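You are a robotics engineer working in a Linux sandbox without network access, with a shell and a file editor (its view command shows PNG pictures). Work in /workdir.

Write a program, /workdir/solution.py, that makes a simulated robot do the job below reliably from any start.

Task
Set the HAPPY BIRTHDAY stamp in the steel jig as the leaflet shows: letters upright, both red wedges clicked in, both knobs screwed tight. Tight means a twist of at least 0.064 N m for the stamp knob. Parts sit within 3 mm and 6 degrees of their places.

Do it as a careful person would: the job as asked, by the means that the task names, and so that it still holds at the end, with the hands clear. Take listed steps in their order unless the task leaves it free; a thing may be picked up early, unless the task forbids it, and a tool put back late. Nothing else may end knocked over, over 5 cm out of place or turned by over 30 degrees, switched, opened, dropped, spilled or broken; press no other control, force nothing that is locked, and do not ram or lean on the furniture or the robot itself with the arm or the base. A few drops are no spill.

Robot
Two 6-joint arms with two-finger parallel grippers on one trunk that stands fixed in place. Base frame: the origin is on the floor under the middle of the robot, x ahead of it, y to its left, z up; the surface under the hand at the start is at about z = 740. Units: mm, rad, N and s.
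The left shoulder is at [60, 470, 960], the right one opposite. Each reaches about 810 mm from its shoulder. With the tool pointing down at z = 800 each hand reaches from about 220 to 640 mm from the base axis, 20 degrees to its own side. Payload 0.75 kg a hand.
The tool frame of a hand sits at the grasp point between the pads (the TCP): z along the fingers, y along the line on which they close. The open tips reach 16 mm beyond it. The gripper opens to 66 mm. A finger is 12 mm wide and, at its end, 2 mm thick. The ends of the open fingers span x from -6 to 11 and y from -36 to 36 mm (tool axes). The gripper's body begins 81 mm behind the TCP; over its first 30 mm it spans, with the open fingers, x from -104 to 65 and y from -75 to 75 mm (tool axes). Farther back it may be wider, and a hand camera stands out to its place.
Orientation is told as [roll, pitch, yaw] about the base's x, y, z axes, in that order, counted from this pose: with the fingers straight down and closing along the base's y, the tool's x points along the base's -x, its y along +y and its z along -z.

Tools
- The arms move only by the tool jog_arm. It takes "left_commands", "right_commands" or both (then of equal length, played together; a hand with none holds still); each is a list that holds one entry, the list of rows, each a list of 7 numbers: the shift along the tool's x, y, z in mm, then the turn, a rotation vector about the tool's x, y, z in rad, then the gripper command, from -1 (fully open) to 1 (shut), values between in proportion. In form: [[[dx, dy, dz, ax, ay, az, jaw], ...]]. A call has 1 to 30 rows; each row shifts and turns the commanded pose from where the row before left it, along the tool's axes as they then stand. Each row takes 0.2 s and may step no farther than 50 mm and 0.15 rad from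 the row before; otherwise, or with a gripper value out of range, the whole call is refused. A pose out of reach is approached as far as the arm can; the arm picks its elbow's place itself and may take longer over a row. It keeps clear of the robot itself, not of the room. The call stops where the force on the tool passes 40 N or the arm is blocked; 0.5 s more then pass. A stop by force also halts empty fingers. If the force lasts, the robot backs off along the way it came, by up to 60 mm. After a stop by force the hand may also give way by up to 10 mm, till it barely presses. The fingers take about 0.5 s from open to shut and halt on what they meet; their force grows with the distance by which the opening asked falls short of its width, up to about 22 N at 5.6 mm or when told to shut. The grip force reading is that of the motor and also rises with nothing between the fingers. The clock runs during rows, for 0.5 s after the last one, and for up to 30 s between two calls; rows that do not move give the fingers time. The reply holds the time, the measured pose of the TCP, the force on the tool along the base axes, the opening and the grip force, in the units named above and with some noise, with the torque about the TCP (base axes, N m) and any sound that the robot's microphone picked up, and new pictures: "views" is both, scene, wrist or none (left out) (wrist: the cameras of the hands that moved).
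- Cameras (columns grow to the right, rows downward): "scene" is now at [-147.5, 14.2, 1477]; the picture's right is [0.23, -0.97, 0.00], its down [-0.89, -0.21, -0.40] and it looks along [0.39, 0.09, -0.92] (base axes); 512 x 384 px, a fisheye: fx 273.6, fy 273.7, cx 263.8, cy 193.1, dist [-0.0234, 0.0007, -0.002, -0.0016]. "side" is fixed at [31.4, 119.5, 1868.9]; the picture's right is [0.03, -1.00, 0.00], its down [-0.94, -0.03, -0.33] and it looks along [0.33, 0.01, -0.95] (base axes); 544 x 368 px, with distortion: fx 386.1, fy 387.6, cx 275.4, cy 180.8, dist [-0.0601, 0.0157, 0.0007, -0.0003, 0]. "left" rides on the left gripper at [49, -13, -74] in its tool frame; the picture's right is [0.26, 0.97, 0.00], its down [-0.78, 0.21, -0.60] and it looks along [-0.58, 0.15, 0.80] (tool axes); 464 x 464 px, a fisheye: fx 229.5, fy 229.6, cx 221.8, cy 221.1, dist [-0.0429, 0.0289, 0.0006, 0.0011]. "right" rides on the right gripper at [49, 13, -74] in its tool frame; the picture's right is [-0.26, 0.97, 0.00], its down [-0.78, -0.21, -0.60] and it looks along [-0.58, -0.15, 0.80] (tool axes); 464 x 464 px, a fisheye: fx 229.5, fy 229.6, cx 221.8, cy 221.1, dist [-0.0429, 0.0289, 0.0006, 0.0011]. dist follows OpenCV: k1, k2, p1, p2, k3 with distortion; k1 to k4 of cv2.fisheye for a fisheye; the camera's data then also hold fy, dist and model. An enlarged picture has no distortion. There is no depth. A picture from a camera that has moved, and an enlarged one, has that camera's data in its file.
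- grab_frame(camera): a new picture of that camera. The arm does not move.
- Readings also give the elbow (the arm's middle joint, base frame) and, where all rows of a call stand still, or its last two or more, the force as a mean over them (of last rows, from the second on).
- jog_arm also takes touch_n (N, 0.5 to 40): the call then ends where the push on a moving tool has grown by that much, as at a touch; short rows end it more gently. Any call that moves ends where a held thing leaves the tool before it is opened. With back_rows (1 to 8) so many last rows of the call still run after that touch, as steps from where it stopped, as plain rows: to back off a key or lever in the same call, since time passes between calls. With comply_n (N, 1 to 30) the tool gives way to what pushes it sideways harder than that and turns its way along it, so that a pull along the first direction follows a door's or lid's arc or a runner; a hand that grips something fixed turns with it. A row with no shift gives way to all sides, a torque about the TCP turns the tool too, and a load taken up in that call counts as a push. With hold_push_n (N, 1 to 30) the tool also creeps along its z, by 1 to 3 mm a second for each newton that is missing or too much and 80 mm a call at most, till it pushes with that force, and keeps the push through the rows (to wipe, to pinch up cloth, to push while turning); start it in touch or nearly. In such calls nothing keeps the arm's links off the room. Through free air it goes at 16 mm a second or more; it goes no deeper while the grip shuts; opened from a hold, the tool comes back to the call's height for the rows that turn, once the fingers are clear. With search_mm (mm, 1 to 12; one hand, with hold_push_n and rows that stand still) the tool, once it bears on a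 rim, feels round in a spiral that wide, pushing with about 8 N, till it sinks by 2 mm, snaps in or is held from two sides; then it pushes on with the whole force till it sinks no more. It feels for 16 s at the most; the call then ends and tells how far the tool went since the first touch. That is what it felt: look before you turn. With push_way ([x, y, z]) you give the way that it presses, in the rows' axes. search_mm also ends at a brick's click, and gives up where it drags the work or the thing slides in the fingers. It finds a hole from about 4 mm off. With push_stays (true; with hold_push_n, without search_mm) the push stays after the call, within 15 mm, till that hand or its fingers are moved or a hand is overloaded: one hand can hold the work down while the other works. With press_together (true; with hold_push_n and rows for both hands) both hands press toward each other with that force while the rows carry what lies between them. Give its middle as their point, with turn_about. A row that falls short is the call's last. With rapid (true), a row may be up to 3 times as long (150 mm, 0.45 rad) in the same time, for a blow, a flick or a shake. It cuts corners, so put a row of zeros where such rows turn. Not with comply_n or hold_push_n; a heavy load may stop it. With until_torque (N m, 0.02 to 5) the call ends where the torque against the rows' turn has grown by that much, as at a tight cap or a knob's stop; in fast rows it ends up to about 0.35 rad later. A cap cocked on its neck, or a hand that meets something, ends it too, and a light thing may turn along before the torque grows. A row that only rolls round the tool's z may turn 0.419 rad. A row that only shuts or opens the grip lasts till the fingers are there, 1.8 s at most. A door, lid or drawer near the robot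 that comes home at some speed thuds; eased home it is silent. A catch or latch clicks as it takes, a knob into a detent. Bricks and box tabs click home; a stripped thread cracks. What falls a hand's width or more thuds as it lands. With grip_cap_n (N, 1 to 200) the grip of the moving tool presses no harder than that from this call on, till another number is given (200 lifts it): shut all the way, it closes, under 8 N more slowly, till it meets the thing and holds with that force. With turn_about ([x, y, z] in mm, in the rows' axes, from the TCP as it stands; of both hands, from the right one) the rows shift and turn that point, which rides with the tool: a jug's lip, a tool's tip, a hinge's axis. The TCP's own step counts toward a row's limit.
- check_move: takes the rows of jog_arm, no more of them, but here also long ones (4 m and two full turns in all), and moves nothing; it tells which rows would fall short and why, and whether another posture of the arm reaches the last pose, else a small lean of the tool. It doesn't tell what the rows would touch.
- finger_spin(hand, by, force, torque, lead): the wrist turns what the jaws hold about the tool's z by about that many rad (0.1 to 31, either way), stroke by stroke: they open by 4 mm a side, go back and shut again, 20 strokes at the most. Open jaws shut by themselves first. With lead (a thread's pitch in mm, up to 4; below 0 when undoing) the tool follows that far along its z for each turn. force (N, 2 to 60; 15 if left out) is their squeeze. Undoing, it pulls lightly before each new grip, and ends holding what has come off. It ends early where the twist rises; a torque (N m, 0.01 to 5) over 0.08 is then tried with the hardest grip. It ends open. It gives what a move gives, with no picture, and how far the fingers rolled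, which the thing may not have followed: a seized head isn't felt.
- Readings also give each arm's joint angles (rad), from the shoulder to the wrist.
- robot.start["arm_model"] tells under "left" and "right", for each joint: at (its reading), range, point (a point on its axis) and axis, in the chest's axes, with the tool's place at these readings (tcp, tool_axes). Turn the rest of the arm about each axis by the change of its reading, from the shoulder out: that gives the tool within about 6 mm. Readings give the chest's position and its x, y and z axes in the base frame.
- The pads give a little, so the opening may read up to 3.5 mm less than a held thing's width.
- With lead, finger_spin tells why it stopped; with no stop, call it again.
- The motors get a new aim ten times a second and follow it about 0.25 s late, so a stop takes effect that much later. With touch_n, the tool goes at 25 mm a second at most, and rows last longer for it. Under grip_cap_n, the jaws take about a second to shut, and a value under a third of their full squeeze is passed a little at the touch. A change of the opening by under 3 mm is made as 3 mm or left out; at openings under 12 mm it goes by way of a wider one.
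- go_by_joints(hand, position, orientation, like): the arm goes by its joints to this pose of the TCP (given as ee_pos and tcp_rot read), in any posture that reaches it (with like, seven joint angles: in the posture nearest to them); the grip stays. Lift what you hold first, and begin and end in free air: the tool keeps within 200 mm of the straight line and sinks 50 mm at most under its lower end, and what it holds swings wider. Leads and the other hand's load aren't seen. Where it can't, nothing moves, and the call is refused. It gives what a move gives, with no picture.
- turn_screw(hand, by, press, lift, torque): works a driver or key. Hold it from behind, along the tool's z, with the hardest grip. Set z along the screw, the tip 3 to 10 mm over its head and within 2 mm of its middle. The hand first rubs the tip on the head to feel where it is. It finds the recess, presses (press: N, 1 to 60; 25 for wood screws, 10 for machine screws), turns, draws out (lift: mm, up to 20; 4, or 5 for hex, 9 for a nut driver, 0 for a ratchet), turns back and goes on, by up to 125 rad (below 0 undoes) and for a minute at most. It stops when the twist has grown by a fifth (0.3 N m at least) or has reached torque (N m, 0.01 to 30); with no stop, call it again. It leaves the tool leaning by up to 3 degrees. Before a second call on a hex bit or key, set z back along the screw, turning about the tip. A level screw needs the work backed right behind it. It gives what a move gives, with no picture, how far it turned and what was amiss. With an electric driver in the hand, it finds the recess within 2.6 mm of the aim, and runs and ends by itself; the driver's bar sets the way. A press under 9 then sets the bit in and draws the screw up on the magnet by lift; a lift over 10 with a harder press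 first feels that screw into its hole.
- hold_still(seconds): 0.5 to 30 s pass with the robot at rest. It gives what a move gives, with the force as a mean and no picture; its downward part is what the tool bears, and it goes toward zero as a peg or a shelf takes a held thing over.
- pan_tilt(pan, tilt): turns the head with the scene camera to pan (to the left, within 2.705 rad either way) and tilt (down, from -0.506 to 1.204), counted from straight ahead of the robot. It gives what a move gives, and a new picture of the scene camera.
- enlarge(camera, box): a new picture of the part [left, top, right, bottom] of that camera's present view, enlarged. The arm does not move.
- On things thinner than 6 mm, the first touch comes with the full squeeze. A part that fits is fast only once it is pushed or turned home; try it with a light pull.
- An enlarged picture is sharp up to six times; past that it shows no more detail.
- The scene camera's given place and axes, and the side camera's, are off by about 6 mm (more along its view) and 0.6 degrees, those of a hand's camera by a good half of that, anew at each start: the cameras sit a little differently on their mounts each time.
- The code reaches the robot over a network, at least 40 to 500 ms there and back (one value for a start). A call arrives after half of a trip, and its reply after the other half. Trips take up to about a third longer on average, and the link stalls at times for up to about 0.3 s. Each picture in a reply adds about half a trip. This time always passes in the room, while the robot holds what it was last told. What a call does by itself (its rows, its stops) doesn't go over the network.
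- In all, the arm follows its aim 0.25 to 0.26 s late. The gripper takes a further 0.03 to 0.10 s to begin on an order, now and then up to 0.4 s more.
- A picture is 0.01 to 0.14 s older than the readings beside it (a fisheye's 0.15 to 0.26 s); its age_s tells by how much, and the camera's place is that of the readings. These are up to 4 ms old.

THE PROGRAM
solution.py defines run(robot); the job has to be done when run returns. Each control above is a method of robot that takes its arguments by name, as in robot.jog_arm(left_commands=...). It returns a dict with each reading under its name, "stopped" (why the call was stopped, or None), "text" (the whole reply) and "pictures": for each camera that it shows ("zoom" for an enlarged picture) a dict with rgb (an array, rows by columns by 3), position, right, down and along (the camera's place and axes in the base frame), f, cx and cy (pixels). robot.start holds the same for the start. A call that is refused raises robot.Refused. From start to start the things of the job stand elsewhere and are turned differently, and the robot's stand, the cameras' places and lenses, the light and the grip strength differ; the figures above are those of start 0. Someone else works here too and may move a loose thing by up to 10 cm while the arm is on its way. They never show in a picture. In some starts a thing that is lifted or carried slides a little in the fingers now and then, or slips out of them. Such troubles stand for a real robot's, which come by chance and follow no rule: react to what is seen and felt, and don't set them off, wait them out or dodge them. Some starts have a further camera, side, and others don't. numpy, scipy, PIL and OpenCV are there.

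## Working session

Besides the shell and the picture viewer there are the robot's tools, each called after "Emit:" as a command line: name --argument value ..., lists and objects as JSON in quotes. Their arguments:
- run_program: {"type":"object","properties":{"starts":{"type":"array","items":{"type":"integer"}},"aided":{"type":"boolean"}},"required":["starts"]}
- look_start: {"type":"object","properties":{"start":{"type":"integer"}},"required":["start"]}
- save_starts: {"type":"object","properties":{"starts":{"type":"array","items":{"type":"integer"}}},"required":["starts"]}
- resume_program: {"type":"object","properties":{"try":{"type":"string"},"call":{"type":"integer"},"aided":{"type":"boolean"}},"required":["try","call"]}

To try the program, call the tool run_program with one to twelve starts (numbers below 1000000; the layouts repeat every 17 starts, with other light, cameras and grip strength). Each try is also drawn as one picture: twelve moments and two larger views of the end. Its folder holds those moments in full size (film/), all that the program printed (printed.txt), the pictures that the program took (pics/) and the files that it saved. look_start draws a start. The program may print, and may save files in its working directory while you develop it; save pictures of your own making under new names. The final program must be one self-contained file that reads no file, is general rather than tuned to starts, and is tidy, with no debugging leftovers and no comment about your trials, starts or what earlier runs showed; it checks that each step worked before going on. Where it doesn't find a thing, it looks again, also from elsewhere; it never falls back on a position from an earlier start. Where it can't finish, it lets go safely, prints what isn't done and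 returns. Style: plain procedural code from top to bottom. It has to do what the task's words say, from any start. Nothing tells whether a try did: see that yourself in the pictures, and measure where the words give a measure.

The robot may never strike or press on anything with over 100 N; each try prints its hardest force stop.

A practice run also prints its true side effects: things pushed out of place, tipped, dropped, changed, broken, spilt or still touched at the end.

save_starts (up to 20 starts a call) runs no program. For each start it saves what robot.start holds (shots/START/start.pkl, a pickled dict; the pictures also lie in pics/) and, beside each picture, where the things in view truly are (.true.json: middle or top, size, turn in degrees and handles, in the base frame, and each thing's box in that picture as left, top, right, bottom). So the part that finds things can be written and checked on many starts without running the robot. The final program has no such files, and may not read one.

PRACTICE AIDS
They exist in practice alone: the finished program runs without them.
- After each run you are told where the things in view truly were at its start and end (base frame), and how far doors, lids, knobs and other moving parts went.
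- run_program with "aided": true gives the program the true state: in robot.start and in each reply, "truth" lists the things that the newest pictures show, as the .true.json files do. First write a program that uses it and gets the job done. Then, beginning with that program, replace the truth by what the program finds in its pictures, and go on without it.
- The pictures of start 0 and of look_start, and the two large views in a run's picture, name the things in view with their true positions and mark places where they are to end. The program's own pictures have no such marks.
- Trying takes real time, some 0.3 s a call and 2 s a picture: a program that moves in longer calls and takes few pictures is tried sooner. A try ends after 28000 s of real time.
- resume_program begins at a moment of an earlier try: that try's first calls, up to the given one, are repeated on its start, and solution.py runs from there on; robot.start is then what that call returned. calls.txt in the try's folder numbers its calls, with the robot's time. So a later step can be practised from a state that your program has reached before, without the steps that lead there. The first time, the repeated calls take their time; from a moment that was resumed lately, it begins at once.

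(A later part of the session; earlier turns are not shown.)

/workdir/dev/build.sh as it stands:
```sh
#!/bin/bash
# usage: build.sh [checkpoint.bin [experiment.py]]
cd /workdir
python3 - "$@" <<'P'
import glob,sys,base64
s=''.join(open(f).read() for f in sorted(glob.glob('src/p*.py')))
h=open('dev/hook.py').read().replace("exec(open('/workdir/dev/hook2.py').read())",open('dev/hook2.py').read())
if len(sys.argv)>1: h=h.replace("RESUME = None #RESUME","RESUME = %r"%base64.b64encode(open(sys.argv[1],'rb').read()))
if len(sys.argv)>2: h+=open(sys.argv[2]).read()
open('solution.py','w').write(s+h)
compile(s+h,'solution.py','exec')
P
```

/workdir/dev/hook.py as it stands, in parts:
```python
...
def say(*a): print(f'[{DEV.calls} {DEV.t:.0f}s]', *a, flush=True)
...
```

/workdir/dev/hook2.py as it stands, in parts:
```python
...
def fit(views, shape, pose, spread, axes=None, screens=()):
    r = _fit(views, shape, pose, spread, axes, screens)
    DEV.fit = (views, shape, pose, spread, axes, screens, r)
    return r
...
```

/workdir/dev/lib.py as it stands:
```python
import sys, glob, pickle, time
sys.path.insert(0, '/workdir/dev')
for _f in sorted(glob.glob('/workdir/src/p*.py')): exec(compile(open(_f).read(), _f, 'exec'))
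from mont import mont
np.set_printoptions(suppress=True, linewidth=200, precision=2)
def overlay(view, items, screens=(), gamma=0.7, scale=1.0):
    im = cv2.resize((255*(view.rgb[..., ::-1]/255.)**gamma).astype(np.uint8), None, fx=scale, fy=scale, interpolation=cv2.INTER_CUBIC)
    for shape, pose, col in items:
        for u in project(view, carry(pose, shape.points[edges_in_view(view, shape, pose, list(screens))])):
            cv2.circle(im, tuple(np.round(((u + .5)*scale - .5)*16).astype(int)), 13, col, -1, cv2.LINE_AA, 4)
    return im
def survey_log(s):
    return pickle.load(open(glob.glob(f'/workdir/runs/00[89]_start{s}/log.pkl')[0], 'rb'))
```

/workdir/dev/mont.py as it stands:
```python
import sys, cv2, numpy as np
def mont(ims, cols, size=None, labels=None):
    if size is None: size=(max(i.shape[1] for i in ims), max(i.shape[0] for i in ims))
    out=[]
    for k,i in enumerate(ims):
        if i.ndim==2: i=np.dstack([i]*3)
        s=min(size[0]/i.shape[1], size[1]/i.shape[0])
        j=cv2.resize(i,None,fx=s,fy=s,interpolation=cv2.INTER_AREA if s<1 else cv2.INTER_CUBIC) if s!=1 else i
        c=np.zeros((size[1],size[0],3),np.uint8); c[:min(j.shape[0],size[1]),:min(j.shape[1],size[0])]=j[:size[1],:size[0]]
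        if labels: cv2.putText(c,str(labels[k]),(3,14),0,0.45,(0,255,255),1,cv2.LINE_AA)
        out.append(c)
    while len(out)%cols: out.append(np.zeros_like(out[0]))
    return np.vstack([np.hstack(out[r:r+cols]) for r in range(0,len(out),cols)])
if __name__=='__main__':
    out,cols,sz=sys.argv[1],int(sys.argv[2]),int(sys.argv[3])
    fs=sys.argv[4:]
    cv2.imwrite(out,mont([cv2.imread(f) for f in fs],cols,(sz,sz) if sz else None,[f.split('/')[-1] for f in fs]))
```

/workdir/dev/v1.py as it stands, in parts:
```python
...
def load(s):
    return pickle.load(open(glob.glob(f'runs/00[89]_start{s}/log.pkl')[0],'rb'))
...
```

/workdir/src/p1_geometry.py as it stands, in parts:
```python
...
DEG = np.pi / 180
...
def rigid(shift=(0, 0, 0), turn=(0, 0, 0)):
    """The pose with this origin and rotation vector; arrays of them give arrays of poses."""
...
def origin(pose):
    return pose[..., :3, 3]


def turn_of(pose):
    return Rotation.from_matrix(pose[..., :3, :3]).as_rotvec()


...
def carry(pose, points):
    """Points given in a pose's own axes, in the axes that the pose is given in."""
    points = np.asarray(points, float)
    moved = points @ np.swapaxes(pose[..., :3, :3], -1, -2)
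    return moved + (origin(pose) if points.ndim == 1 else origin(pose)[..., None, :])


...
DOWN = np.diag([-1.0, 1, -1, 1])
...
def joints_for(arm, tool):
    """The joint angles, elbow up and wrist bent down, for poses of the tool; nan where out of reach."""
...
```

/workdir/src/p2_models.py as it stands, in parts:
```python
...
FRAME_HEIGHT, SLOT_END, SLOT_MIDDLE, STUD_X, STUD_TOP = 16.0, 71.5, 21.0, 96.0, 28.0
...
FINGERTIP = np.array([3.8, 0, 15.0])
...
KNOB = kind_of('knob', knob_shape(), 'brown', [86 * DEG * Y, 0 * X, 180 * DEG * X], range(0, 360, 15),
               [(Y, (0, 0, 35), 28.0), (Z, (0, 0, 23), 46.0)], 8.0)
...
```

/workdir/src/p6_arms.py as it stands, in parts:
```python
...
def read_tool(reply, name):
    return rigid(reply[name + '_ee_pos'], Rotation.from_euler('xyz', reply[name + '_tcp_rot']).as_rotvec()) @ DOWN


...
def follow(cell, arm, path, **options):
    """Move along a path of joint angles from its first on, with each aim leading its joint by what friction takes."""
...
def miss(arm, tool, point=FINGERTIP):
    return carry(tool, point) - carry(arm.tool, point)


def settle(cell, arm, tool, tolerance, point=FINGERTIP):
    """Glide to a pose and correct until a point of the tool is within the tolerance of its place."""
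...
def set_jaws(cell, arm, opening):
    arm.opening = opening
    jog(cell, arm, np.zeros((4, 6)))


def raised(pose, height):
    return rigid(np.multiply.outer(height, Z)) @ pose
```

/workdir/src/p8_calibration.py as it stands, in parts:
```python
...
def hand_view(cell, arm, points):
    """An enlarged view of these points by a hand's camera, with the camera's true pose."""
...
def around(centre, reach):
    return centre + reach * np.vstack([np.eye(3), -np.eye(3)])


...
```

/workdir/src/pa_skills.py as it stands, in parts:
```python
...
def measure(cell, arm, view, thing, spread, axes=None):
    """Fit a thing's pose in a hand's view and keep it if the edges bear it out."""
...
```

Emit:
resume_program --try "014_start0" --call 163

```text
start 0: the program ran to its end; ended at 377 s after 20 calls; force stops 0; side effects: none; picture: runs/015_start0/film.png
truly, at the start (base frame, mm): stamp frame middle [587.0, -183.0, 754.0], turned -84.0 degrees; flower stamp middle [552.0, 87.0, 758.0], turned 15.0 degrees; letter h stamp middle [320.0, -451.0, 758.0], turned -106.0 degrees; letter a stamp middle [310.0, -364.0, 758.0], turned -36.0 degrees; letter p stamp middle [341.0, -79.0, 758.0], turned -2.0 degrees; letter p stamp middle [457.0, 260.0, 758.0], turned -176.0 degrees; letter y stamp middle [511.0, 238.0, 758.0], turned -146.0 degrees; flower stamp middle [476.0, -264.0, 758.0], turned 123.0 degrees; letter b stamp middle [419.0, -237.0, 758.0], turned 132.0 degrees; letter i stamp middle [612.0, 127.0, 758.0], turned 81.0 degrees; letter r stamp middle [651.0, 182.0, 758.0], turned -177.0 degrees; letter t stamp middle [404.0, 212.0, 758.0], turned 139.0 degrees; letter h stamp middle [390.0, 154.0, 758.0], turned -175.0 degrees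; letter d stamp middle [642.0, 353.0, 758.0], turned 180.0 degrees; letter a stamp middle [535.0, -1.0, 758.0], turned -170.0 degrees; letter y stamp middle [608.0, 50.0, 758.0], turned 114.0 degrees
truly, at the end (base frame, mm): stamp frame middle [452.0, -33.0, 762.0], turned -90.0 degrees; flower stamp middle [552.0, 87.0, 758.0], turned 15.0 degrees; letter h stamp middle [320.0, -451.0, 758.0], turned -106.0 degrees; letter a stamp middle [310.0, -364.0, 758.0], turned -36.0 degrees; letter p stamp middle [341.0, -79.0, 758.0], turned -2.0 degrees; letter p stamp middle [457.0, 260.0, 758.0], turned -176.0 degrees; letter y stamp middle [511.0, 238.0, 758.0], turned -146.0 degrees; flower stamp middle [476.0, -264.0, 758.0], turned 123.0 degrees; letter b stamp middle [419.0, -237.0, 758.0], turned 132.0 degrees; letter i stamp middle [612.0, 127.0, 758.0], turned 81.0 degrees; letter r stamp middle [651.0, 182.0, 758.0], turned -177.0 degrees; letter t stamp middle [404.0, 212.0, 758.0], turned 139.0 degrees; letter h stamp middle [390.0, 154.0, 758.0], turned -175.0 degrees; letter d stamp middle [642.0, 353.0, 758.0], turned 180.0 degrees; letter a stamp middle [535.0, -1.0, 758.0], turned -170.0 degrees; letter y stamp middle [608.0, 50.0, 758.0], turned 114.0 degrees
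 REPLY finger_spin {'hand': 'right', 'by': 6.28, 'force': 15, 'torque': 0.08, 'lead': 1.0} the jaws are shut, and hold nothing ['fingers rolled: 0.0', 'strokes: 0', 'stopped: the jaws are shut, and hold nothing']
[177 369s]   fit r knob share 0.20 [-0.07  0.58 -2.01] [-0.59 -0.05 -0.05] z 42.5 w 0.0
[177 369s]   fit r frame share 0.75 [0.06 0.04 0.14] [ 0.06 -0.02 -0.01] z 8.6 w 0.0
[177 369s] knob in frame [86.    5.67 37.76] tool [90.22  2.9  86.37] [0.7  0.73 1.22 0.02 1.18 2.74] [-0.02, -0.05, 0.01]
[178 371s] REPLY finger_spin {'hand': 'right', 'by': 6.28, 'force': 15, 'torque': 0.08, 'lead': 1.0} the jaws are shut, and hold nothing ['fingers rolled: 0.0', 'strokes: 0', 'stopped: the jaws are shut, and hold nothing']
[179 371s]   fit r knob share 0.18 [-0.04  0.55 -2.01] [-0.66 -0.24 -0.06] z 42.5 w 0.0
[179 371s]   fit r frame share 0.80 [-0.03  0.02  0.13] [ 0.   -0.07  0.03] z 8.7 w 0.0
[179 371s] knob in frame [86.03  5.67 37.63] tool [90.24  2.96 86.33] [0.7  0.73 1.22 0.02 1.18 2.74] [-0.02, -0.08, -0.01]
[180 374s] REPLY finger_spin {'hand': 'right', 'by': 6.28, 'force': 15, 'torque': 0.08, 'lead': 1.0} the jaws are shut, and hold nothing ['fingers rolled: 0.0', 'strokes: 0', 'stopped: the jaws are shut, and hold nothing']
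[181 374s]   fit r knob share 0.21 [-0.36  0.81 -2.15] [ 0.15  0.57 -0.16] z 42.4 w 0.0
[181 374s]   fit r frame share 0.83 [-0.08 -0.04 -0.15] [-0.03 -0.03 -0.02] z 8.6 w 0.0
[181 374s] knob in frame [86.    5.79 37.73] tool [90.23  3.19 86.54] [0.7  0.73 1.22 0.02 1.18 2.74] [0.0, -0.07, -0.03]
[182 377s] REPLY finger_spin {'hand': 'right', 'by': 6.28, 'force': 15, 'torque': 0.08, 'lead': 1.0} the jaws are shut, and hold nothing ['fingers rolled: 0.0', 'strokes: 0', 'stopped: the jaws are shut, and hold nothing']
[183 377s]   fit r knob share 0.22 [-0.4   0.53 -2.55] [-0.41  0.74 -0.01] z 42.0 w 0.0
[183 377s]   fit r frame share 0.77 [ 0.09 -0.04 -0.09] [ 0.01  0.1  -0.05] z 8.5 w 0.0
[183 377s] knob in frame [85.94  5.73 37.85] tool [90.1   3.28 86.71] [0.7  0.73 1.22 0.02 1.18 2.74] [0.02, -0.03, 0.01]
Traceback (most recent call last):
  File "solution.py", line 1530, in run
    _run(_Spy(robot))
    ~~~~^^^^^^^^^^^^^
  File "solution.py", line 1423, in run
    attempt(cell, *step)
    ~~~~~~~^^^^^^^^^^^^^
  File "solution.py", line 1502, in attempt
    experiment(cell); raise SystemError('experiment over')
                      ^^^^^^^^^^^^^^^^^^^^^^^^^^^^^^^^^^^^
SystemError: experiment over
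[183 377s] end; real 60 s
```

```bash
cd /workdir && head -24 runs/015_start0/printed.txt | cut -c1-250; ls runs/015_start0/*.jpg | head -8; python3 - <<'P'
exec(open('dev/lib.py').read())
import glob
fs=[sorted(glob.glob('runs/014_start0/v*knobH.jpg'))[-1]]+sorted(glob.glob('runs/015_start0/v*knob.jpg'))[:3]
ims=[cv2.resize(cv2.imread(f),None,fx=.5,fy=.5) for f in fs]
h=max(i.shape[0] for i in ims)
cv2.imwrite('m.png',np.hstack([cv2.copyMakeBorder(i,0,h-i.shape[0],0,4,0) for i in ims]))
P
```

```text
[164 353s] REPLY finger_spin {'hand': 'right', 'by': 6.28, 'force': 15, 'torque': 0.08, 'lead': 1.0} the grip shut on nothing ['fingers rolled: 0.733', 'strokes: 3', 'stopped: the grip shut on nothing']
[165 353s]   fit r knob share 0.24 [-0.52  0.71 -2.45] [-0.27  0.91 -0.01] z 42.1 w 0.0
[165 353s]   fit r frame share 0.84 [ 0.69 -0.11  0.23] [ 0.16  0.72 -0.05] z 8.0 w 0.0
[165 353s] knob in frame [86.35  5.98 37.5 ] tool [90.9   3.71 85.89] [0.7  0.73 1.22 0.02 1.18 2.74] [0.05, -0.18, -0.01]
[166 355s] REPLY finger_spin {'hand': 'right', 'by': 6.28, 'force': 15, 'torque': 0.08, 'lead': 1.0} the jaws are shut, and hold nothing ['fingers rolled: 0.0', 'strokes: 0', 'stopped: the jaws are shut, and hold nothing']
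[167 355s]   fit r knob share 0.17 [-0.41  0.68 -2.66] [-0.01  0.43 -0.12] z 41.9 w 0.0
[167 355s]   fit r frame share 0.78 [ 0.08 -0.15  0.09] [ 0.13  0.38 -0.05] z 8.1 w 0.0
[167 355s] knob in frame [86.14  5.82 37.64] tool [90.68  3.23 86.13] [0.7  0.73 1.22 0.02 1.18 2.74] [0.04, -0.16, 0.05]
[168 358s] REPLY finger_spin {'hand': 'right', 'by': 6.28, 'force': 15, 'torque': 0.08, 'lead': 1.0} the jaws are shut, and hold nothing ['fingers rolled: 0.0', 'strokes: 0', 'stopped: the jaws are shut, and hold nothing']
[169 358s]   fit r knob share 0.22 [-0.49  0.35 -2.11] [-1.14  0.95  0.  ] z 42.5 w 0.0
[169 358s]   fit r frame share 0.77 [ 0.02 -0.03  0.07] [ 0.13  0.19 -0.  ] z 8.2 w 0.0
[169 358s] knob in frame [86.07  5.72 37.78] tool [90.5   2.97 86.27] [0.7  0.73 1.22 0.02 1.18 2.74] [0.03, -0.11, 0.05]
[170 361s] REPLY finger_spin {'hand': 'right', 'by': 6.28, 'force': 15, 'torque': 0.08, 'lead': 1.0} the jaws are shut, and hold nothing ['fingers rolled: 0.0', 'strokes: 0', 'stopped: the jaws are shut, and hold nothing']
[171 361s]   fit r knob share 0.22 [-0.4   0.65 -1.88] [-0.42  0.87  0.07] z 42.7 w 0.0
[171 361s]   fit r frame share 0.82 [ 0.01 -0.    0.1 ] [ 0.06 -0.   -0.03] z 8.3 w 0.0
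[171 361s] knob in frame [86.04  5.76 37.77] tool [90.42  3.01 86.36] [0.7  0.73 1.22 0.02 1.18 2.74] [0.03, -0.08, 0.03]
[172 364s] REPLY finger_spin {'hand': 'right', 'by': 6.28, 'force': 15, 'torque': 0.08, 'lead': 1.0} the jaws are shut, and hold nothing ['fingers rolled: 0.0', 'strokes: 0', 'stopped: the jaws are shut, and hold nothing']
[173 364s]   fit r knob share 0.18 [-0.08  0.52 -1.97] [-0.77 -0.09 -0.08] z 42.6 w 0.0
[173 364s]   fit r frame share 0.78 [0.02 0.   0.06] [0.04 0.01 0.01] z 8.4 w 0.0
[173 364s] knob in frame [86.02  5.73 37.76] tool [90.37  2.97 86.36] [0.7  0.73 1.22 0.02 1.18 2.74] [0.04, -0.1, 0.03]
[174 366s] REPLY finger_spin {'hand': 'right', 'by': 6.28, 'force': 15, 'torque': 0.08, 'lead': 1.0} the jaws are shut, and hold nothing ['fingers rolled: 0.0', 'strokes: 0', 'stopped: the jaws are shut, and hold nothing']
[175 366s]   fit r knob share 0.17 [-0.19  0.56 -2.4 ] [-0.5  -0.03 -0.06] z 42.2 w 0.0
[175 366s]   fit r frame share 0.77 [ 0.07 -0.01  0.09] [ 0.09  0.04 -0.04] z 8.4 w 0.0
[175 366s] knob in frame [85.98  5.7  37.81] tool [90.25  2.92 86.41] [0.7  0.73 1.22 0.02 1.18 2.74] [0.04, -0.1, 0.0]
runs/015_start0/v0165_001_knob.jpg
runs/015_start0/v0165_002_frame.jpg
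runs/015_start0/v0167_003_knob.jpg
runs/015_start0/v0167_004_frame.jpg
runs/015_start0/v0169_005_knob.jpg
runs/015_start0/v0169_006_frame.jpg
runs/015_start0/v0171_007_knob.jpg
runs/015_start0/v0171_008_frame.jpg
```

View /workdir/m.png

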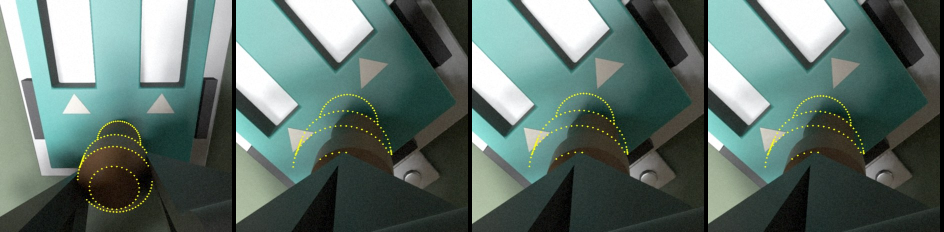

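```bash
cd /workdir && cat > dev/x_knob3.py <<'E'

def experiment(cell):
    frame = cell.frame
    arm = cell.arms[1]; knob = arm.load
    grasp = rigid((0, 0, 35)) @ DOWN @ rigid(-FINGERTIP)
    angles = np.arange(0, 720, 7.5) * DEG
    arm.load = None
    set_jaws(cell, arm, 40)
    base = frame.pose @ rigid((STUD_X, 0, 0))
    q6 = joints_for(arm, base @ rigid(23 * Z) @ grasp)[5]
    h = 23
    def arc(a, b, h0, h1):
        n = int(abs(b - a) / 0.13) + 2
        return base @ rigid(np.linspace(h0, h1, n)[:, None] * Z, (q6 - np.linspace(a, b, n))[:, None] * Z) @ grasp
    at = arm.joints[5]
    for k in range(14):
        follow(cell, arm, np.vstack([arm.joints, joints_for(arm, arc(at, -1.57, h, h))]))
        view = hand_view(cell, arm, around(carry(knob.pose, 12 * Z), 48))
        measure(cell, arm, view, knob, (1, 1, 2, 1, 1, 1))
        measure(cell, arm, view, frame, (1.5, 1.5, 1.5, 0.3, 0.3, 0.4))
        p = origin(inv(frame.pose) @ knob.pose)
        say('STROKE', k, 'knob in frame', p, 'tool miss', miss(arm, arm.goal))
        base = frame.pose @ rigid((STUD_X, 0, 0)); h = p[2]
        if h < 17.5: break
        settle(cell, arm, arc(-1.57, -1.57, h, h)[0], 1.0)
        set_jaws(cell, arm, 0)
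        r = follow(cell, arm, np.vstack([arm.joints, joints_for(arm, arc(-1.57, 1.57, h, h - 0.7))]))
        say('   turned: miss', miss(arm, arm.goal), (arm.joints - joints_for(arm, arm.goal)) * 1e3, r['right_moment'], r['right_ft_force'], arm.width)
        set_jaws(cell, arm, 40)
        at = 1.57
E
dev/build.sh runs/014_start0/ck0163_04.bin dev/x_knob3.py
```

```text
(no output)
```

Emit:
resume_program --try "014_start0" --call 163

```text
start 0: the program ran to its end; ended at 601 s after 107 calls; force stops 0; side effects: none; picture: runs/016_start0/film.png
truly, at the start (base frame, mm): stamp frame middle [587.0, -183.0, 754.0], turned -84.0 degrees; flower stamp middle [552.0, 87.0, 758.0], turned 15.0 degrees; letter h stamp middle [320.0, -451.0, 758.0], turned -106.0 degrees; letter a stamp middle [310.0, -364.0, 758.0], turned -36.0 degrees; letter p stamp middle [341.0, -79.0, 758.0], turned -2.0 degrees; letter p stamp middle [457.0, 260.0, 758.0], turned -176.0 degrees; letter y stamp middle [511.0, 238.0, 758.0], turned -146.0 degrees; flower stamp middle [476.0, -264.0, 758.0], turned 123.0 degrees; letter b stamp middle [419.0, -237.0, 758.0], turned 132.0 degrees; letter i stamp middle [612.0, 127.0, 758.0], turned 81.0 degrees; letter r stamp middle [651.0, 182.0, 758.0], turned -177.0 degrees; letter t stamp middle [404.0, 212.0, 758.0], turned 139.0 degrees; letter h stamp middle [390.0, 154.0, 758.0], turned -175.0 degrees; letter d stamp middle [642.0, 353.0, 758.0], turned 180.0 degrees; letter a stamp middle [535.0, -1.0, 758.0], turned -170.0 degrees; letter y stamp middle [608.0, 50.0, 758.0], turned 114.0 degrees
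truly, at the end (base frame, mm): stamp frame middle [452.0, -33.0, 762.0], turned -90.0 degrees; flower stamp middle [552.0, 87.0, 758.0], turned 15.0 degrees; letter h stamp middle [320.0, -451.0, 758.0], turned -106.0 degrees; letter a stamp middle [310.0, -364.0, 758.0], turned -36.0 degrees; letter p stamp middle [341.0, -79.0, 758.0], turned -2.0 degrees; letter p stamp middle [457.0, 260.0, 758.0], turned -176.0 degrees; letter y stamp middle [511.0, 238.0, 758.0], turned -146.0 degrees; flower stamp middle [476.0, -264.0, 758.0], turned 123.0 degrees; letter b stamp middle [419.0, -237.0, 758.0], turned 132.0 degrees; letter i stamp middle [612.0, 127.0, 758.0], turned 81.0 degrees; letter r stamp middle [651.0, 182.0, 758.0], turned -177.0 degrees; letter t stamp middle [404.0, 212.0, 758.0], turned 139.0 degrees; letter h stamp middle [390.0, 154.0, 758.0], turned -175.0 degrees; letter d stamp middle [642.0, 353.0, 758.0], turned 180.0 degrees; letter a stamp middle [535.0, -1.0, 758.0], turned -170.0 degrees; letter y stamp middle [608.0, 50.0, 758.0], turned 114.0 degrees
26 -2.9  -1.09  1.83 -0.82] [-0.2, 0.14, 0.07] [13.4, 11.9, -3.5] 0.0
[234 508s]   fit r knob share 0.14 [ 0.27  1.22 -2.45] [0.08 0.89 0.19] z 27.7 w 40.0
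[234 508s]   fit r frame share 0.72 [ 0.02 -0.31  0.03] [-0.03  0.05 -0.03] z 8.0 w 40.0
[234 508s] STROKE 9 knob in frame [96.2  -0.16 23.3 ] tool miss [-0.36 -1.08 -0.04]
[239 515s]     settle 5 [0.36 1.21 0.57] [ 0.41 -0.3   0.19]
[241 523s]    turned: miss [ 0.04 -1.15 -0.45] [ 0.55  2.11 -5.54  3.13  3.77 -5.04] [-0.07, -0.01, 0.06] [12.8, 11.2, -4.6] 0.0
[244 531s]   fit r knob share 0.15 [-0.12  0.8  -2.47] [-0.48  0.71  0.22] z 27.7 w 40.0
[244 531s]   fit r frame share 0.75 [-0.03  0.2  -0.01] [0.04 0.03 0.06] z 8.0 w 40.0
[244 531s] STROKE 10 knob in frame [96.4  -0.22 23.37] tool miss [ 0.09 -0.13  0.91]
[248 542s]    turned: miss [0.95 1.58 1.04] [-2.86 -4.25 12.02  4.53 -7.42 -1.14] [0.08, -0.24, 0.05] [3.4, 3.3, -5.0] 0.0
[251 550s]   fit r knob share 0.13 [ 0.6   1.49 -2.4 ] [-0.33  1.14  0.22] z 27.8 w 40.0
[251 550s]   fit r frame share 0.75 [ 0.2  -0.18  0.01] [-0.02  0.02 -0.04] z 8.0 w 40.0
[251 550s] STROKE 11 knob in frame [96.22 -0.35 23.32] tool miss [-0.81 -1.52  0.71]
[256 562s]    turned: miss [-0.28  0.61  2.48] [-0.07  2.81  3.61 -3.03 -6.84  4.93] [-0.13, 0.31, -0.02] [13.1, 11.6, -3.1] 0.0
[259 570s]   fit r knob share 0.16 [ 0.06  1.34 -2.1 ] [-0.5   0.94  0.12] z 28.1 w 40.0
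[259 570s]   fit r frame share 0.73 [-0.11 -0.   -0.08] [-0.08  0.03 -0.03] z 7.9 w 40.0
[259 570s] STROKE 12 knob in frame [96.23 -0.19 23.29] tool miss [ 0.53 -2.04 -0.67]
[263 581s]    turned: miss [-0.66 -0.55 -0.23] [-0.29  3.72 -7.89  0.72  5.58 -1.38] [-0.07, -0.05, 0.09] [11.6, 10.9, -3.9] 0.0
[266 589s]   fit r knob share 0.13 [ 0.09  1.71 -2.63] [0.19 1.16 0.24] z 27.6 w 40.0
[266 589s]   fit r frame share 0.76 [ 0.04  0.2  -0.1 ] [-0.   -0.01  0.03] z 7.8 w 40.0
[266 589s] STROKE 13 knob in frame [96.43 -0.28 23.38] tool miss [ 0.27 -1.1   0.64]
[269 599s]    turned: miss [-0.85  0.29 -1.02] [-0.99  2.76 -8.93 -1.38  9.66 -2.75] [-0.17, 0.09, 0.08] [13.9, 11.2, -2.6] 0.0
Traceback (most recent call last):
  File "solution.py", line 1530, in run
    _run(_Spy(robot))
    ~~~~^^^^^^^^^^^^^
  File "solution.py", line 1423, in run
    attempt(cell, *step)
    ~~~~~~~^^^^^^^^^^^^^
  File "solution.py", line 1502, in attempt
    experiment(cell); raise SystemError('experiment over')
                      ^^^^^^^^^^^^^^^^^^^^^^^^^^^^^^^^^^^^
SystemError: experiment over
[270 601s] end; real 80 s
```

```bash
cd /workdir && grep -v " fit r frame" runs/016_start0/printed.txt | cut -c1-200 | head -50
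```

```text
[167 330s]   fit r knob share 0.12 [-0.27  0.7  -1.13] [-0.53 -0.34 -0.04] z 29.1 w 39.7
[167 330s] STROKE 0 knob in frame [96.07  0.32 22.56] tool miss [ 4.07  2.33 10.52]
[171 342s]    turned: miss [-2.88  0.2   0.97] [ -2.57   8.29 -12.24  -3.46   3.55  -2.71] [0.05, -0.02, 0.04] [8.9, 7.6, -4.0] 0.0
[174 350s]   fit r knob share 0.16 [-1.48  1.2  -2.65] [-0.65  0.11  0.16] z 27.5 w 40.0
[174 350s] STROKE 1 knob in frame [96.34  0.13 23.06] tool miss [ 0.92 -1.02  0.58]
[177 359s]    turned: miss [-0.26 -0.55 -0.51] [-1.    2.23 -6.01  3.91  5.32  0.1 ] [-0.11, 0.22, 0.01] [12.7, 12.0, -4.2] 0.0
[180 367s]   fit r knob share 0.15 [-0.82  0.97 -2.47] [-0.44  0.53  0.1 ] z 27.7 w 40.0
[180 367s] STROKE 2 knob in frame [96.41  0.04 23.25] tool miss [-0.12  0.38  0.5 ]
[184 373s]     settle 4 [-0.3  -0.49  0.5 ] [-0.2   0.16  0.2 ]
[186 381s]    turned: miss [-0.11  0.09  0.21] [ 0.2  -0.91  2.46 -1.2  -3.3   2.16] [-0.01, -0.07, 0.03] [7.1, 7.2, -3.5] 0.0
[189 389s]   fit r knob share 0.13 [-0.35 -0.1  -2.31] [0.1  0.18 0.21] z 27.9 w 40.0
[189 389s] STROKE 3 knob in frame [96.05 -0.1  22.94] tool miss [ 0.23 -2.22  0.91]
[193 400s]    turned: miss [-1.02  0.67  0.2 ] [-0.51  3.44 -5.92 -4.62  5.21  6.86] [-0.13, 0.27, 0.0] [13.3, 12.6, -4.1] 0.0
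[196 408s]   fit r knob share 0.17 [-0.34  1.07 -2.05] [-0.49  0.16  0.1 ] z 28.1 w 40.0
[196 408s] STROKE 4 knob in frame [96.3   0.   22.83] tool miss [ 0.37 -1.64  0.09]
[199 418s]    turned: miss [-1.45 -0.52 -0.06] [-0.69  4.72 -9.22 -0.93  4.3   2.11] [-0.13, 0.3, -0.05] [13.4, 10.3, -3.3] 0.0
[202 426s]   fit r knob share 0.16 [-0.3   0.45 -2.45] [-0.69  1.06  0.15] z 27.7 w 40.0
[202 426s] STROKE 5 knob in frame [96.17 -0.1  23.34] tool miss [ 0.04 -0.   -0.07]
[205 436s]    turned: miss [-0.77  1.24  0.74] [-1.75 -1.29  5.04 -2.64 -6.06 -3.69] [-0.18, 0.26, 0.02] [14.1, 11.9, -3.7] 0.0
[208 444s]   fit r knob share 0.15 [-0.04  1.1  -2.22] [-0.23  0.92  0.26] z 28.0 w 40.0
[208 444s] STROKE 6 knob in frame [96.32 -0.21 23.41] tool miss [-0.24 -1.65  0.44]
[211 454s]    turned: miss [ 0.53 -0.39 -0.62] [ 0.69  1.22 -4.49  1.34  6.86  1.75] [-0.02, -0.1, 0.06] [11.2, 8.4, -3.5] 0.0
[214 462s]   fit r knob share 0.12 [ 0.7  -0.4  -2.05] [1.02 0.82 0.23] z 28.2 w 40.0
[214 462s] STROKE 7 knob in frame [96.31 -0.23 23.46] tool miss [-1.22 -0.78  0.66]
[219 469s]     settle 5 [-0.4  -0.61 -0.43] [-0.1   0.16  0.  ]
[221 477s]    turned: miss [-0.44 -0.75 -1.03] [ -0.05   3.89 -11.06   1.5   10.7    4.42] [-0.06, -0.04, 0.05] [12.1, 11.0, -4.4] 0.0
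[224 485s]   fit r knob share 0.14 [-0.15  0.5  -2.36] [-0.76  0.81  0.17] z 27.8 w 40.0
[224 485s] STROKE 8 knob in frame [96.5  -0.17 23.4 ] tool miss [0.41 0.21 0.57]
[229 492s]     settle 5 [0.54 0.   0.37] [ 0.05 -0.07  0.  ]
[231 500s]    turned: miss [-0.1  -0.22  0.39] [ 0.61  2.26 -2.9  -1.09  1.83 -0.82] [-0.2, 0.14, 0.07] [13.4, 11.9, -3.5] 0.0
[234 508s]   fit r knob share 0.14 [ 0.27  1.22 -2.45] [0.08 0.89 0.19] z 27.7 w 40.0
[234 508s] STROKE 9 knob in frame [96.2  -0.16 23.3 ] tool miss [-0.36 -1.08 -0.04]
[239 515s]     settle 5 [0.36 1.21 0.57] [ 0.41 -0.3   0.19]
[241 523s]    turned: miss [ 0.04 -1.15 -0.45] [ 0.55  2.11 -5.54  3.13  3.77 -5.04] [-0.07, -0.01, 0.06] [12.8, 11.2, -4.6] 0.0
[244 531s]   fit r knob share 0.15 [-0.12  0.8  -2.47] [-0.48  0.71  0.22] z 27.7 w 40.0
[244 531s] STROKE 10 knob in frame [96.4  -0.22 23.37] tool miss [ 0.09 -0.13  0.91]
[248 542s]    turned: miss [0.95 1.58 1.04] [-2.86 -4.25 12.02  4.53 -7.42 -1.14] [0.08, -0.24, 0.05] [3.4, 3.3, -5.0] 0.0
[251 550s]   fit r knob share 0.13 [ 0.6   1.49 -2.4 ] [-0.33  1.14  0.22] z 27.8 w 40.0
[251 550s] STROKE 11 knob in frame [96.22 -0.35 23.32] tool miss [-0.81 -1.52  0.71]
[256 562s]    turned: miss [-0.28  0.61  2.48] [-0.07  2.81  3.61 -3.03 -6.84  4.93] [-0.13, 0.31, -0.02] [13.1, 11.6, -3.1] 0.0
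[259 570s]   fit r knob share 0.16 [ 0.06  1.34 -2.1 ] [-0.5   0.94  0.12] z 28.1 w 40.0
[259 570s] STROKE 12 knob in frame [96.23 -0.19 23.29] tool miss [ 0.53 -2.04 -0.67]
[263 581s]    turned: miss [-0.66 -0.55 -0.23] [-0.29  3.72 -7.89  0.72  5.58 -1.38] [-0.07, -0.05, 0.09] [11.6, 10.9, -3.9] 0.0
[266 589s]   fit r knob share 0.13 [ 0.09  1.71 -2.63] [0.19 1.16 0.24] z 27.6 w 40.0
[266 589s] STROKE 13 knob in frame [96.43 -0.28 23.38] tool miss [ 0.27 -1.1   0.64]
[269 599s]    turned: miss [-0.85  0.29 -1.02] [-0.99  2.76 -8.93 -1.38  9.66 -2.75] [-0.17, 0.09, 0.08] [13.9, 11.2, -2.6] 0.0
Traceback (most recent call last):
  File "solution.py", line 1530, in run
    _run(_Spy(robot))
    ~~~~^^^^^^^^^^^^^
```

```bash
cd /workdir && python3 - <<'P'
exec(open('dev/lib.py').read())
import glob
fs=[sorted(glob.glob('runs/014_start0/v*knobH.jpg'))[-1]]+sorted(glob.glob('runs/016_start0/v*knob.jpg'))[:2]
ims=[cv2.imread(f) for f in fs]
h=max(i.shape[0] for i in ims)
cv2.imwrite('m.png',np.hstack([cv2.copyMakeBorder(i,0,h-i.shape[0],0,4,0) for i in ims]))
for f in sorted(glob.glob('runs/016_start0/f*.pkl'))[:12:2]:
    png,v,kn,sg,pose,spread,axes,screens,p,share=pickle.load(open(f,'rb'))
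    view=Record(rgb=cv2.imdecode(png,1),**v)
    r=fit([view],KNOB.shape,raised(pose,-7),(1,1,4,1,1,1),None,screens)
    print(origin(r[0])-(0,0,748),r[1])
P
```

```text
[ 452.62 -131.79   20.91] 0.10555555555555556
[ 453.27 -129.73   16.72] 0.09090909090909091
[ 451.91 -131.62   19.78] 0.09195402298850575
[ 452.33 -131.14   19.66] 0.13559322033898305
[ 452.2  -131.16   19.82] 0.14124293785310735
[ 452.24 -131.47   19.58] 0.14124293785310735
```

View /workdir/m.png

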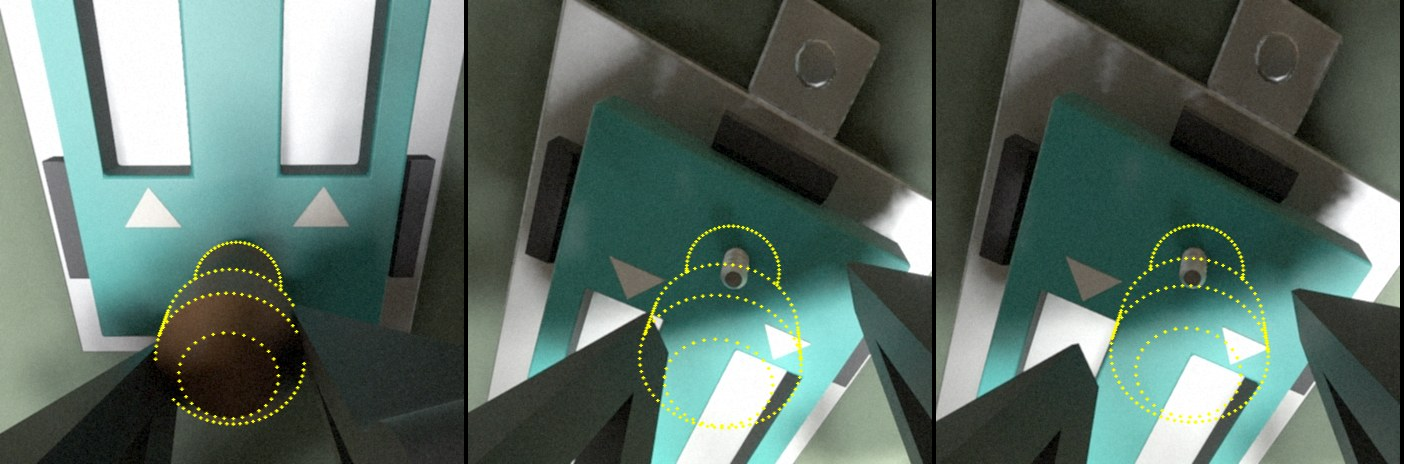

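```bash
cd /workdir && python3 - <<'P'
exec(open('dev/lib.py').read())
for run,lo,hi in (('014',153,163),('016',163,172)):
  L=pickle.load(open(f'runs/{run}_start0/log.pkl','rb'))
  for c,name,kw,r in L:
    if lo<=c<=hi:
        rows=np.array(kw['right_commands'][0]); T=np.eye(4)
        for row in rows: T=T@rigid(row[:3],row[3:6])
        print(c,r['time_s'],len(rows),'sum',origin(T),turn_of(T),'first',rows[0],'pos',r['right_ee_pos'],r['right_ft_force'],r['right_width'],r['stopped'])
print(r.keys())
P
ls runs/016_start0/film
```

```text
153 310.1 5 sum [ 0.06 -0.95 22.96] [-0.01  0.02  0.  ] first [ 0.72  0.39  7.65 -0.01  0.01  0.    1.  ] pos [451.7, -130.8, 833.3] [1.1, 1.1, 3.7] 26.7 None
154 311.4 3 sum [-0.73  3.45 -0.66] [-0.  0.  0.] first [-0.73  3.45 -0.66 -0.    0.    0.    1.  ] pos [452.4, -132.0, 831.1] [-9.8, -9.1, 2.0] 26.7 None
156 313.1 3 sum [-1.63 -2.96  7.64] [ 0.   -0.01  0.  ] first [-1.63 -2.96  7.64  0.   -0.01  0.    1.  ] pos [452.4, -132.2, 827.2] [1.2, 1.4, 4.3] 26.7 None
157 314.4 3 sum [ 0.74  1.07 -0.45] [-0. -0.  0.] first [ 0.74  1.07 -0.45 -0.   -0.    0.    1.  ] pos [452.6, -133.2, 826.0] [-7.5, -6.5, 2.3] 26.7 None
159 316.1 3 sum [-1.36 -1.17  3.59] [0.01 0.01 0.  ] first [-1.36 -1.17  3.59  0.01  0.01  0.    1.  ] pos [452.6, -133.7, 824.2] [1.6, 1.5, 3.4] 26.7 None
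160 317.4 3 sum [ 0.03 -0.03  3.02] [ 0.  0. -0.] first [ 0.03 -0.03  3.02  0.    0.   -0.    1.  ] pos [452.9, -133.1, 822.8] [1.6, 3.5, 6.1] 26.7 None
161 318.8 3 sum [ 0.03 -0.03  3.02] [ 0.  0. -0.] first [ 0.03 -0.03  3.02  0.    0.   -0.    1.  ] pos [452.4, -132.1, 818.3] [-1.7, 1.3, 6.4] 26.7 None
162 320.1 3 sum [ 0.03 -0.03  3.02] [ 0.  0. -0.] first [ 0.03 -0.03  3.02  0.    0.   -0.    1.  ] pos [452.6, -132.0, 818.1] [0.7, 1.8, 11.7] 26.7 None
164 322.6 4 sum [0. 0. 0.] [0. 0. 0.] first [ 0.    0.    0.    0.    0.    0.   -0.21] pos [455.0, -132.2, 824.0] [-3.7, -2.9, -0.3] 39.7 None
165 329.3 30 sum [ 11.31   0.49 -15.89] [-0.01  0.04  2.68] first [ 1.64 -3.06  4.63  0.01 -0.01 -0.02 -0.21] pos [445.6, -127.6, 808.4] [8.2, 8.1, -5.1] 39.7 None
166 330.2 1 sum [0. 0. 0.] [0. 0. 0.] first [ 0.    0.    0.    0.    0.    0.   -0.21] pos [445.5, -127.6, 808.6] [9.4, 9.6, -4.7] 39.7 None
168 332.1 4 sum [  2.05  -6.43 -13.42] [ 0.02 -0.01  0.02] first [ 1.53 -4.13 -8.05  0.01 -0.01  0.01 -0.21] pos [449.3, -126.0, 818.8] [0.0, 1.0, -6.2] 39.7 None
169 333.4 3 sum [-2.88 -0.64 -0.75] [ 0.   -0.   -0.01] first [-2.88 -0.64 -0.75  0.   -0.   -0.01 -0.21] pos [449.2, -124.6, 820.3] [4.7, 3.9, -4.6] 39.7 None
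170 335.2 4 sum [0. 0. 0.] [0. 0. 0.] first [0. 0. 0. 0. 0. 0. 1.] pos [448.4, -123.2, 821.4] [-1.1, 0.7, -5.4] 0.0 None
171 341.5 28 sum [11.99  2.61  5.43] [-0.01 -0.01 -3.14] first [ 4.21  6.59 22.37 -0.04  0.01 -0.    1.  ] pos [456.9, -130.7, 817.8] [8.9, 7.6, -4.0] 0.0 None
172 343.2 4 sum [0. 0. 0.] [0. 0. 0.] first [ 0.    0.    0.    0.    0.    0.   -0.21] pos [457.0, -131.0, 818.0] [11.3, 10.2, -4.1] 40.0 None
dict_keys(['stopped', 'time_s', 'left_ee_pos', 'left_tcp_rot', 'left_ft_force', 'left_mean force', 'left_moment', 'left_width', 'left_grasp_force', 'left_joint angles', 'left_elbow', 'right_ee_pos', 'right_tcp_rot', 'right_ft_force', 'right_mean force', 'right_moment', 'right_width', 'right_grasp_force', 'right_joint angles', 'right_elbow', "right joints allow a turn about the tool's z of", 'chest position', 'chest axes', 'head pan, tilt'])
00_320s.png
01_341s.png
02_361s.png
03_381s.png
04_402s.png
05_426s.png
06_478s.png
07_508s.png
08_536s.png
09_564s.png
10_599s.png
11_601s.png
```

```bash
cd /workdir && cat > dev/t_log.py <<'P'
exec(open('dev/lib.py').read())
np.set_printoptions(precision=1)
L=pickle.load(open(sys.argv[1]+'/log.pkl','rb')); lo,hi=int(sys.argv[2]),int(sys.argv[3])
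prev=None
for c,name,kw,r in L:
    if lo<=c<=hi and name=='jog_arm':
        n='right' if 'right_commands' in kw else 'left'
        rows=np.array(kw[n+'_commands'][0]); T=np.eye(4)
        for row in rows: T=T@rigid(row[:3],row[3:6])
        R=read_tool(prev,n) if prev else np.eye(4)
        print(c,r['time_s'],n[0],len(rows),'aim+',R[:3,:3]@origin(T),'moved',origin(read_tool(r,n))-origin(R),'z',r[n+'_ee_pos'][2],'F',r[n+'_ft_force'],'w',r[n+'_width'],r['stopped'] or '', {k:v for k,v in kw.items() if 'comm' not in k} or '')
    prev=r
P
python3 dev/t_log.py runs/013_start0 88 136; python3 dev/t_log.py runs/014_start0 127 137
```

```text
88 186.2 r 3 aim+ [ 0.9  2.9 20.6] moved [-1.7 -0.5  0.5] z 780.2 F [13.8, 12.2, -7.4] w 20.9  
89 188.1 r 6 aim+ [ -5.9  -6.  -33.5] moved [-0.2  0.7 -7.2] z 773.0 F [2.3, 2.2, 4.1] w 20.9  
90 190.8 r 10 aim+ [ 2.7 -0.   2.8] moved [ 0.4  0.2 -1.6] z 771.4 F [-6.3, -6.0, 0.4] w 20.9  
91 192.3 r 4 aim+ [ 0.5  0.4 -4.6] moved [ 0.  0. -3.] z 768.4 F [-8.4, -8.3, 2.8] w 20.9  
92 194.4 r 4 aim+ [0. 0. 0.] moved [-0.4 -0.4 -0.1] z 768.3 F [-7.1, -6.2, -0.8] w 31.9  
93 196.8 r 8 aim+ [ 4.6  3.4 70.8] moved [-0.4 -0.6 44.8] z 813.1 F [1.5, 1.2, -6.4] w 31.9  
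94 198.5 r 4 aim+ [0. 0. 0.] moved [1.9 0.3 2.4] z 815.5 F [11.4, 11.4, -4.4] w 65.8  
96 201.8 r 11 aim+ [  19.5 -213.1  -19.2] moved [  22.6 -207.     2.2] z 817.7 F [0.7, 0.7, 3.0] w 65.8  
98 203.9 r 4 aim+ [0. 0. 0.] moved [ 0.  -0.4 -0.4] z 817.3 F [-2.3, -0.6, 3.5] w 29.0  
99 206.1 r 7 aim+ [  2.6  -0.8 -20.5] moved [  3.4  -0.5 -20.4] z 796.9 F [2.3, 2.0, 3.8] w 29.0  
100 207.6 r 4 aim+ [-1.5  1.2 -9.1] moved [ 0.1  0.  -9. ] z 787.9 F [1.6, 0.8, 4.9] w 29.0  
101 209.1 r 4 aim+ [-0.9 -0.2 -9.1] moved [-0.1 -0.1 -8.8] z 779.1 F [1.9, 0.9, 4.9] w 29.0  
102 210.8 r 4 aim+ [0. 0. 0.] moved [-0.2 -0.1 -0.7] z 778.4 F [3.7, 2.4, 7.7] w 19.1  
103 212.9 r 7 aim+ [ 5.3  4.4 57.5] moved [-2.  -0.3 36.6] z 815.0 F [1.6, 0.9, -7.5] w 19.1  
105 218.7 r 24 aim+ [ -8.9 175.4  -2.1] moved [ -5.1 178.2  18.5] z 833.5 F [-5.4, -4.4, 2.5] w 19.1  
107 220.8 r 5 aim+ [ 1.7  1.1 -1.3] moved [ -0.4  -1.8 -21.6] z 811.9 F [13.6, 11.5, -4.0] w 19.1  
108 222.1 r 3 aim+ [-2.   1.7 -5.9] moved [-1.5  1.8  0.3] z 812.2 F [0.4, -1.3, -2.2] w 19.1  
110 223.9 r 3 aim+ [ -2.1  -6.7 -20.1] moved [ 0.7 -1.6 -4.6] z 807.6 F [3.2, 2.6, 3.3] w 19.1  
111 227.8 r 16 aim+ [  2.4   1.6 -12.3] moved [  2.2   0.8 -13.5] z 794.1 F [-10.7, -10.4, 2.9] w 19.1  
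112 229.3 r 4 aim+ [ 2.1  0.7 -6.9] moved [ 0.2  0.5 -7.1] z 787.0 F [-11.0, -7.9, 2.7] w 19.1  
113 231.5 r 8 aim+ [-2.3 23.3 -0.8] moved [-0.2 22.6 -1.3] z 785.7 F [-12.9, -12.0, 2.9] w 19.1  
114 234.1 r 4 aim+ [0. 0. 0.] moved [-0.4 -0.3  0.2] z 785.9 F [-5.2, -4.5, 0.0] w 28.1  
115 236.0 r 6 aim+ [ 4.7  3.8 52.4] moved [-0.8  0.8 26. ] z 811.9 F [1.0, 0.0, -6.4] w 28.1  
116 237.7 r 4 aim+ [0. 0. 0.] moved [0.6 0.7 2.9] z 814.8 F [-1.5, 0.3, -5.4] w 66.1  
118 242.5 r 18 aim+ [-156.7 -395.3   -8.7] moved [-147.9 -388.9    0.6] z 815.4 F [1.4, -1.2, 4.3] w 66.1  
120 244.5 r 4 aim+ [0. 0. 0.] moved [-0.5  0.5 -0.3] z 815.1 F [-1.3, -0.1, 3.4] w 29.0  
121 246.4 r 6 aim+ [ -2.9  -0.6 -21.5] moved [ -2.7  -0.7 -19.4] z 795.7 F [2.2, -0.6, 6.2] w 29.0  
122 248.0 r 4 aim+ [ -0.   -1.1 -11.2] moved [ -0.2  -0.8 -11.4] z 784.3 F [2.2, 0.1, 5.5] w 29.0  
123 249.7 r 4 aim+ [ 0.1  1.  -8.8] moved [ 0.1  0.4 -9.3] z 775.0 F [1.6, -1.9, 5.2] w 29.0  
124 251.4 r 4 aim+ [0. 0. 0.] moved [-0.2  0.  -0.3] z 774.7 F [-1.1, 0.5, 3.8] w 19.1  
125 253.8 r 8 aim+ [ 7.9 -2.3 50.1] moved [-0.4 -0.3 40.9] z 815.6 F [1.8, 1.3, -8.7] w 19.1  
127 258.3 r 17 aim+ [145.6 363.9  -0.2] moved [150.8 358.8   5.5] z 821.1 F [-10.5, -8.7, 0.6] w 19.1  
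129 260.4 r 5 aim+ [2.9 6.8 8.7] moved [  0.7   3.6 -12.4] z 808.7 F [14.7, 11.4, -3.8] w 19.1  
131 262.1 r 3 aim+ [ 0.2 -0.9 -4. ] moved [-0.7  0.1 -4.8] z 803.9 F [12.7, 12.1, -4.2] w 19.1  
132 266.0 r 16 aim+ [ -3.3  -3.8 -34. ] moved [  1.7  -0.1 -11.8] z 792.1 F [-12.1, -9.5, 1.5] w 19.1  
133 267.5 r 4 aim+ [ 2.1  0.8 -6.9] moved [ 0.7  0.3 -7.4] z 784.7 F [-12.0, -8.6, 3.0] w 19.1  
134 269.8 r 8 aim+ [-2.4 23.3 -0.6] moved [-0.1 22.7 -0.3] z 784.4 F [-12.0, -11.3, 2.1] w 19.1  
135 272.3 r 4 aim+ [0. 0. 0.] moved [-0.4 -0.3  0.2] z 784.6 F [-5.6, -3.2, -0.5] w 28.1  
136 274.2 r 6 aim+ [ 4.8  3.7 55.4] moved [-0.7 -0.2 28.7] z 813.3 F [-0.1, 1.3, -6.4] w 28.1  
128 268.6 r 30 aim+ [ -1.3 183.8 -10.7] moved [  2.6 184.5  -1. ] z 807.6 F [-6.3, -7.7, 3.8] w 26.4  
129 269.5 r 1 aim+ [0. 0. 0.] moved [0.  0.1 0. ] z 807.6 F [-6.1, -7.1, 3.7] w 26.4  
131 272.0 r 6 aim+ [  4.    0.3 -12.6] moved [  2.9   0.5 -12. ] z 795.6 F [-1.3, -2.5, 3.2] w 26.4  
132 273.3 r 3 aim+ [-5.8 -1.6 -7.6] moved [-2.9  0.7 -4.6] z 791.0 F [1.2, 1.2, 2.5] w 26.4  
133 274.6 r 3 aim+ [ 4.   0.6 -3.3] moved [ 0.2  0.4 -3.2] z 787.8 F [-5.0, -6.2, 6.8] w 26.4  
134 277.1 r 4 aim+ [0. 0. 0.] moved [-0.2 -0.4 -0.1] z 787.7 F [-3.2, -1.9, -0.2] w 37.4  
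135 279.1 r 6 aim+ [ 1.   0.9 42.5] moved [ 0.2 -1.4 21.6] z 809.3 F [6.1, 8.5, -6.5] w 37.4  
136 280.8 r 4 aim+ [0. 0. 0.] moved [0.1 0.  0.7] z 810.0 F [6.3, 8.5, -7.9] w 66.1  
137 288.0 r 30 aim+ [ 3.3 15.3 48.7] moved [ 5.1 14.7 65.8] z 875.8 F [-5.9, -13.7, -0.4] w 66.1  
```

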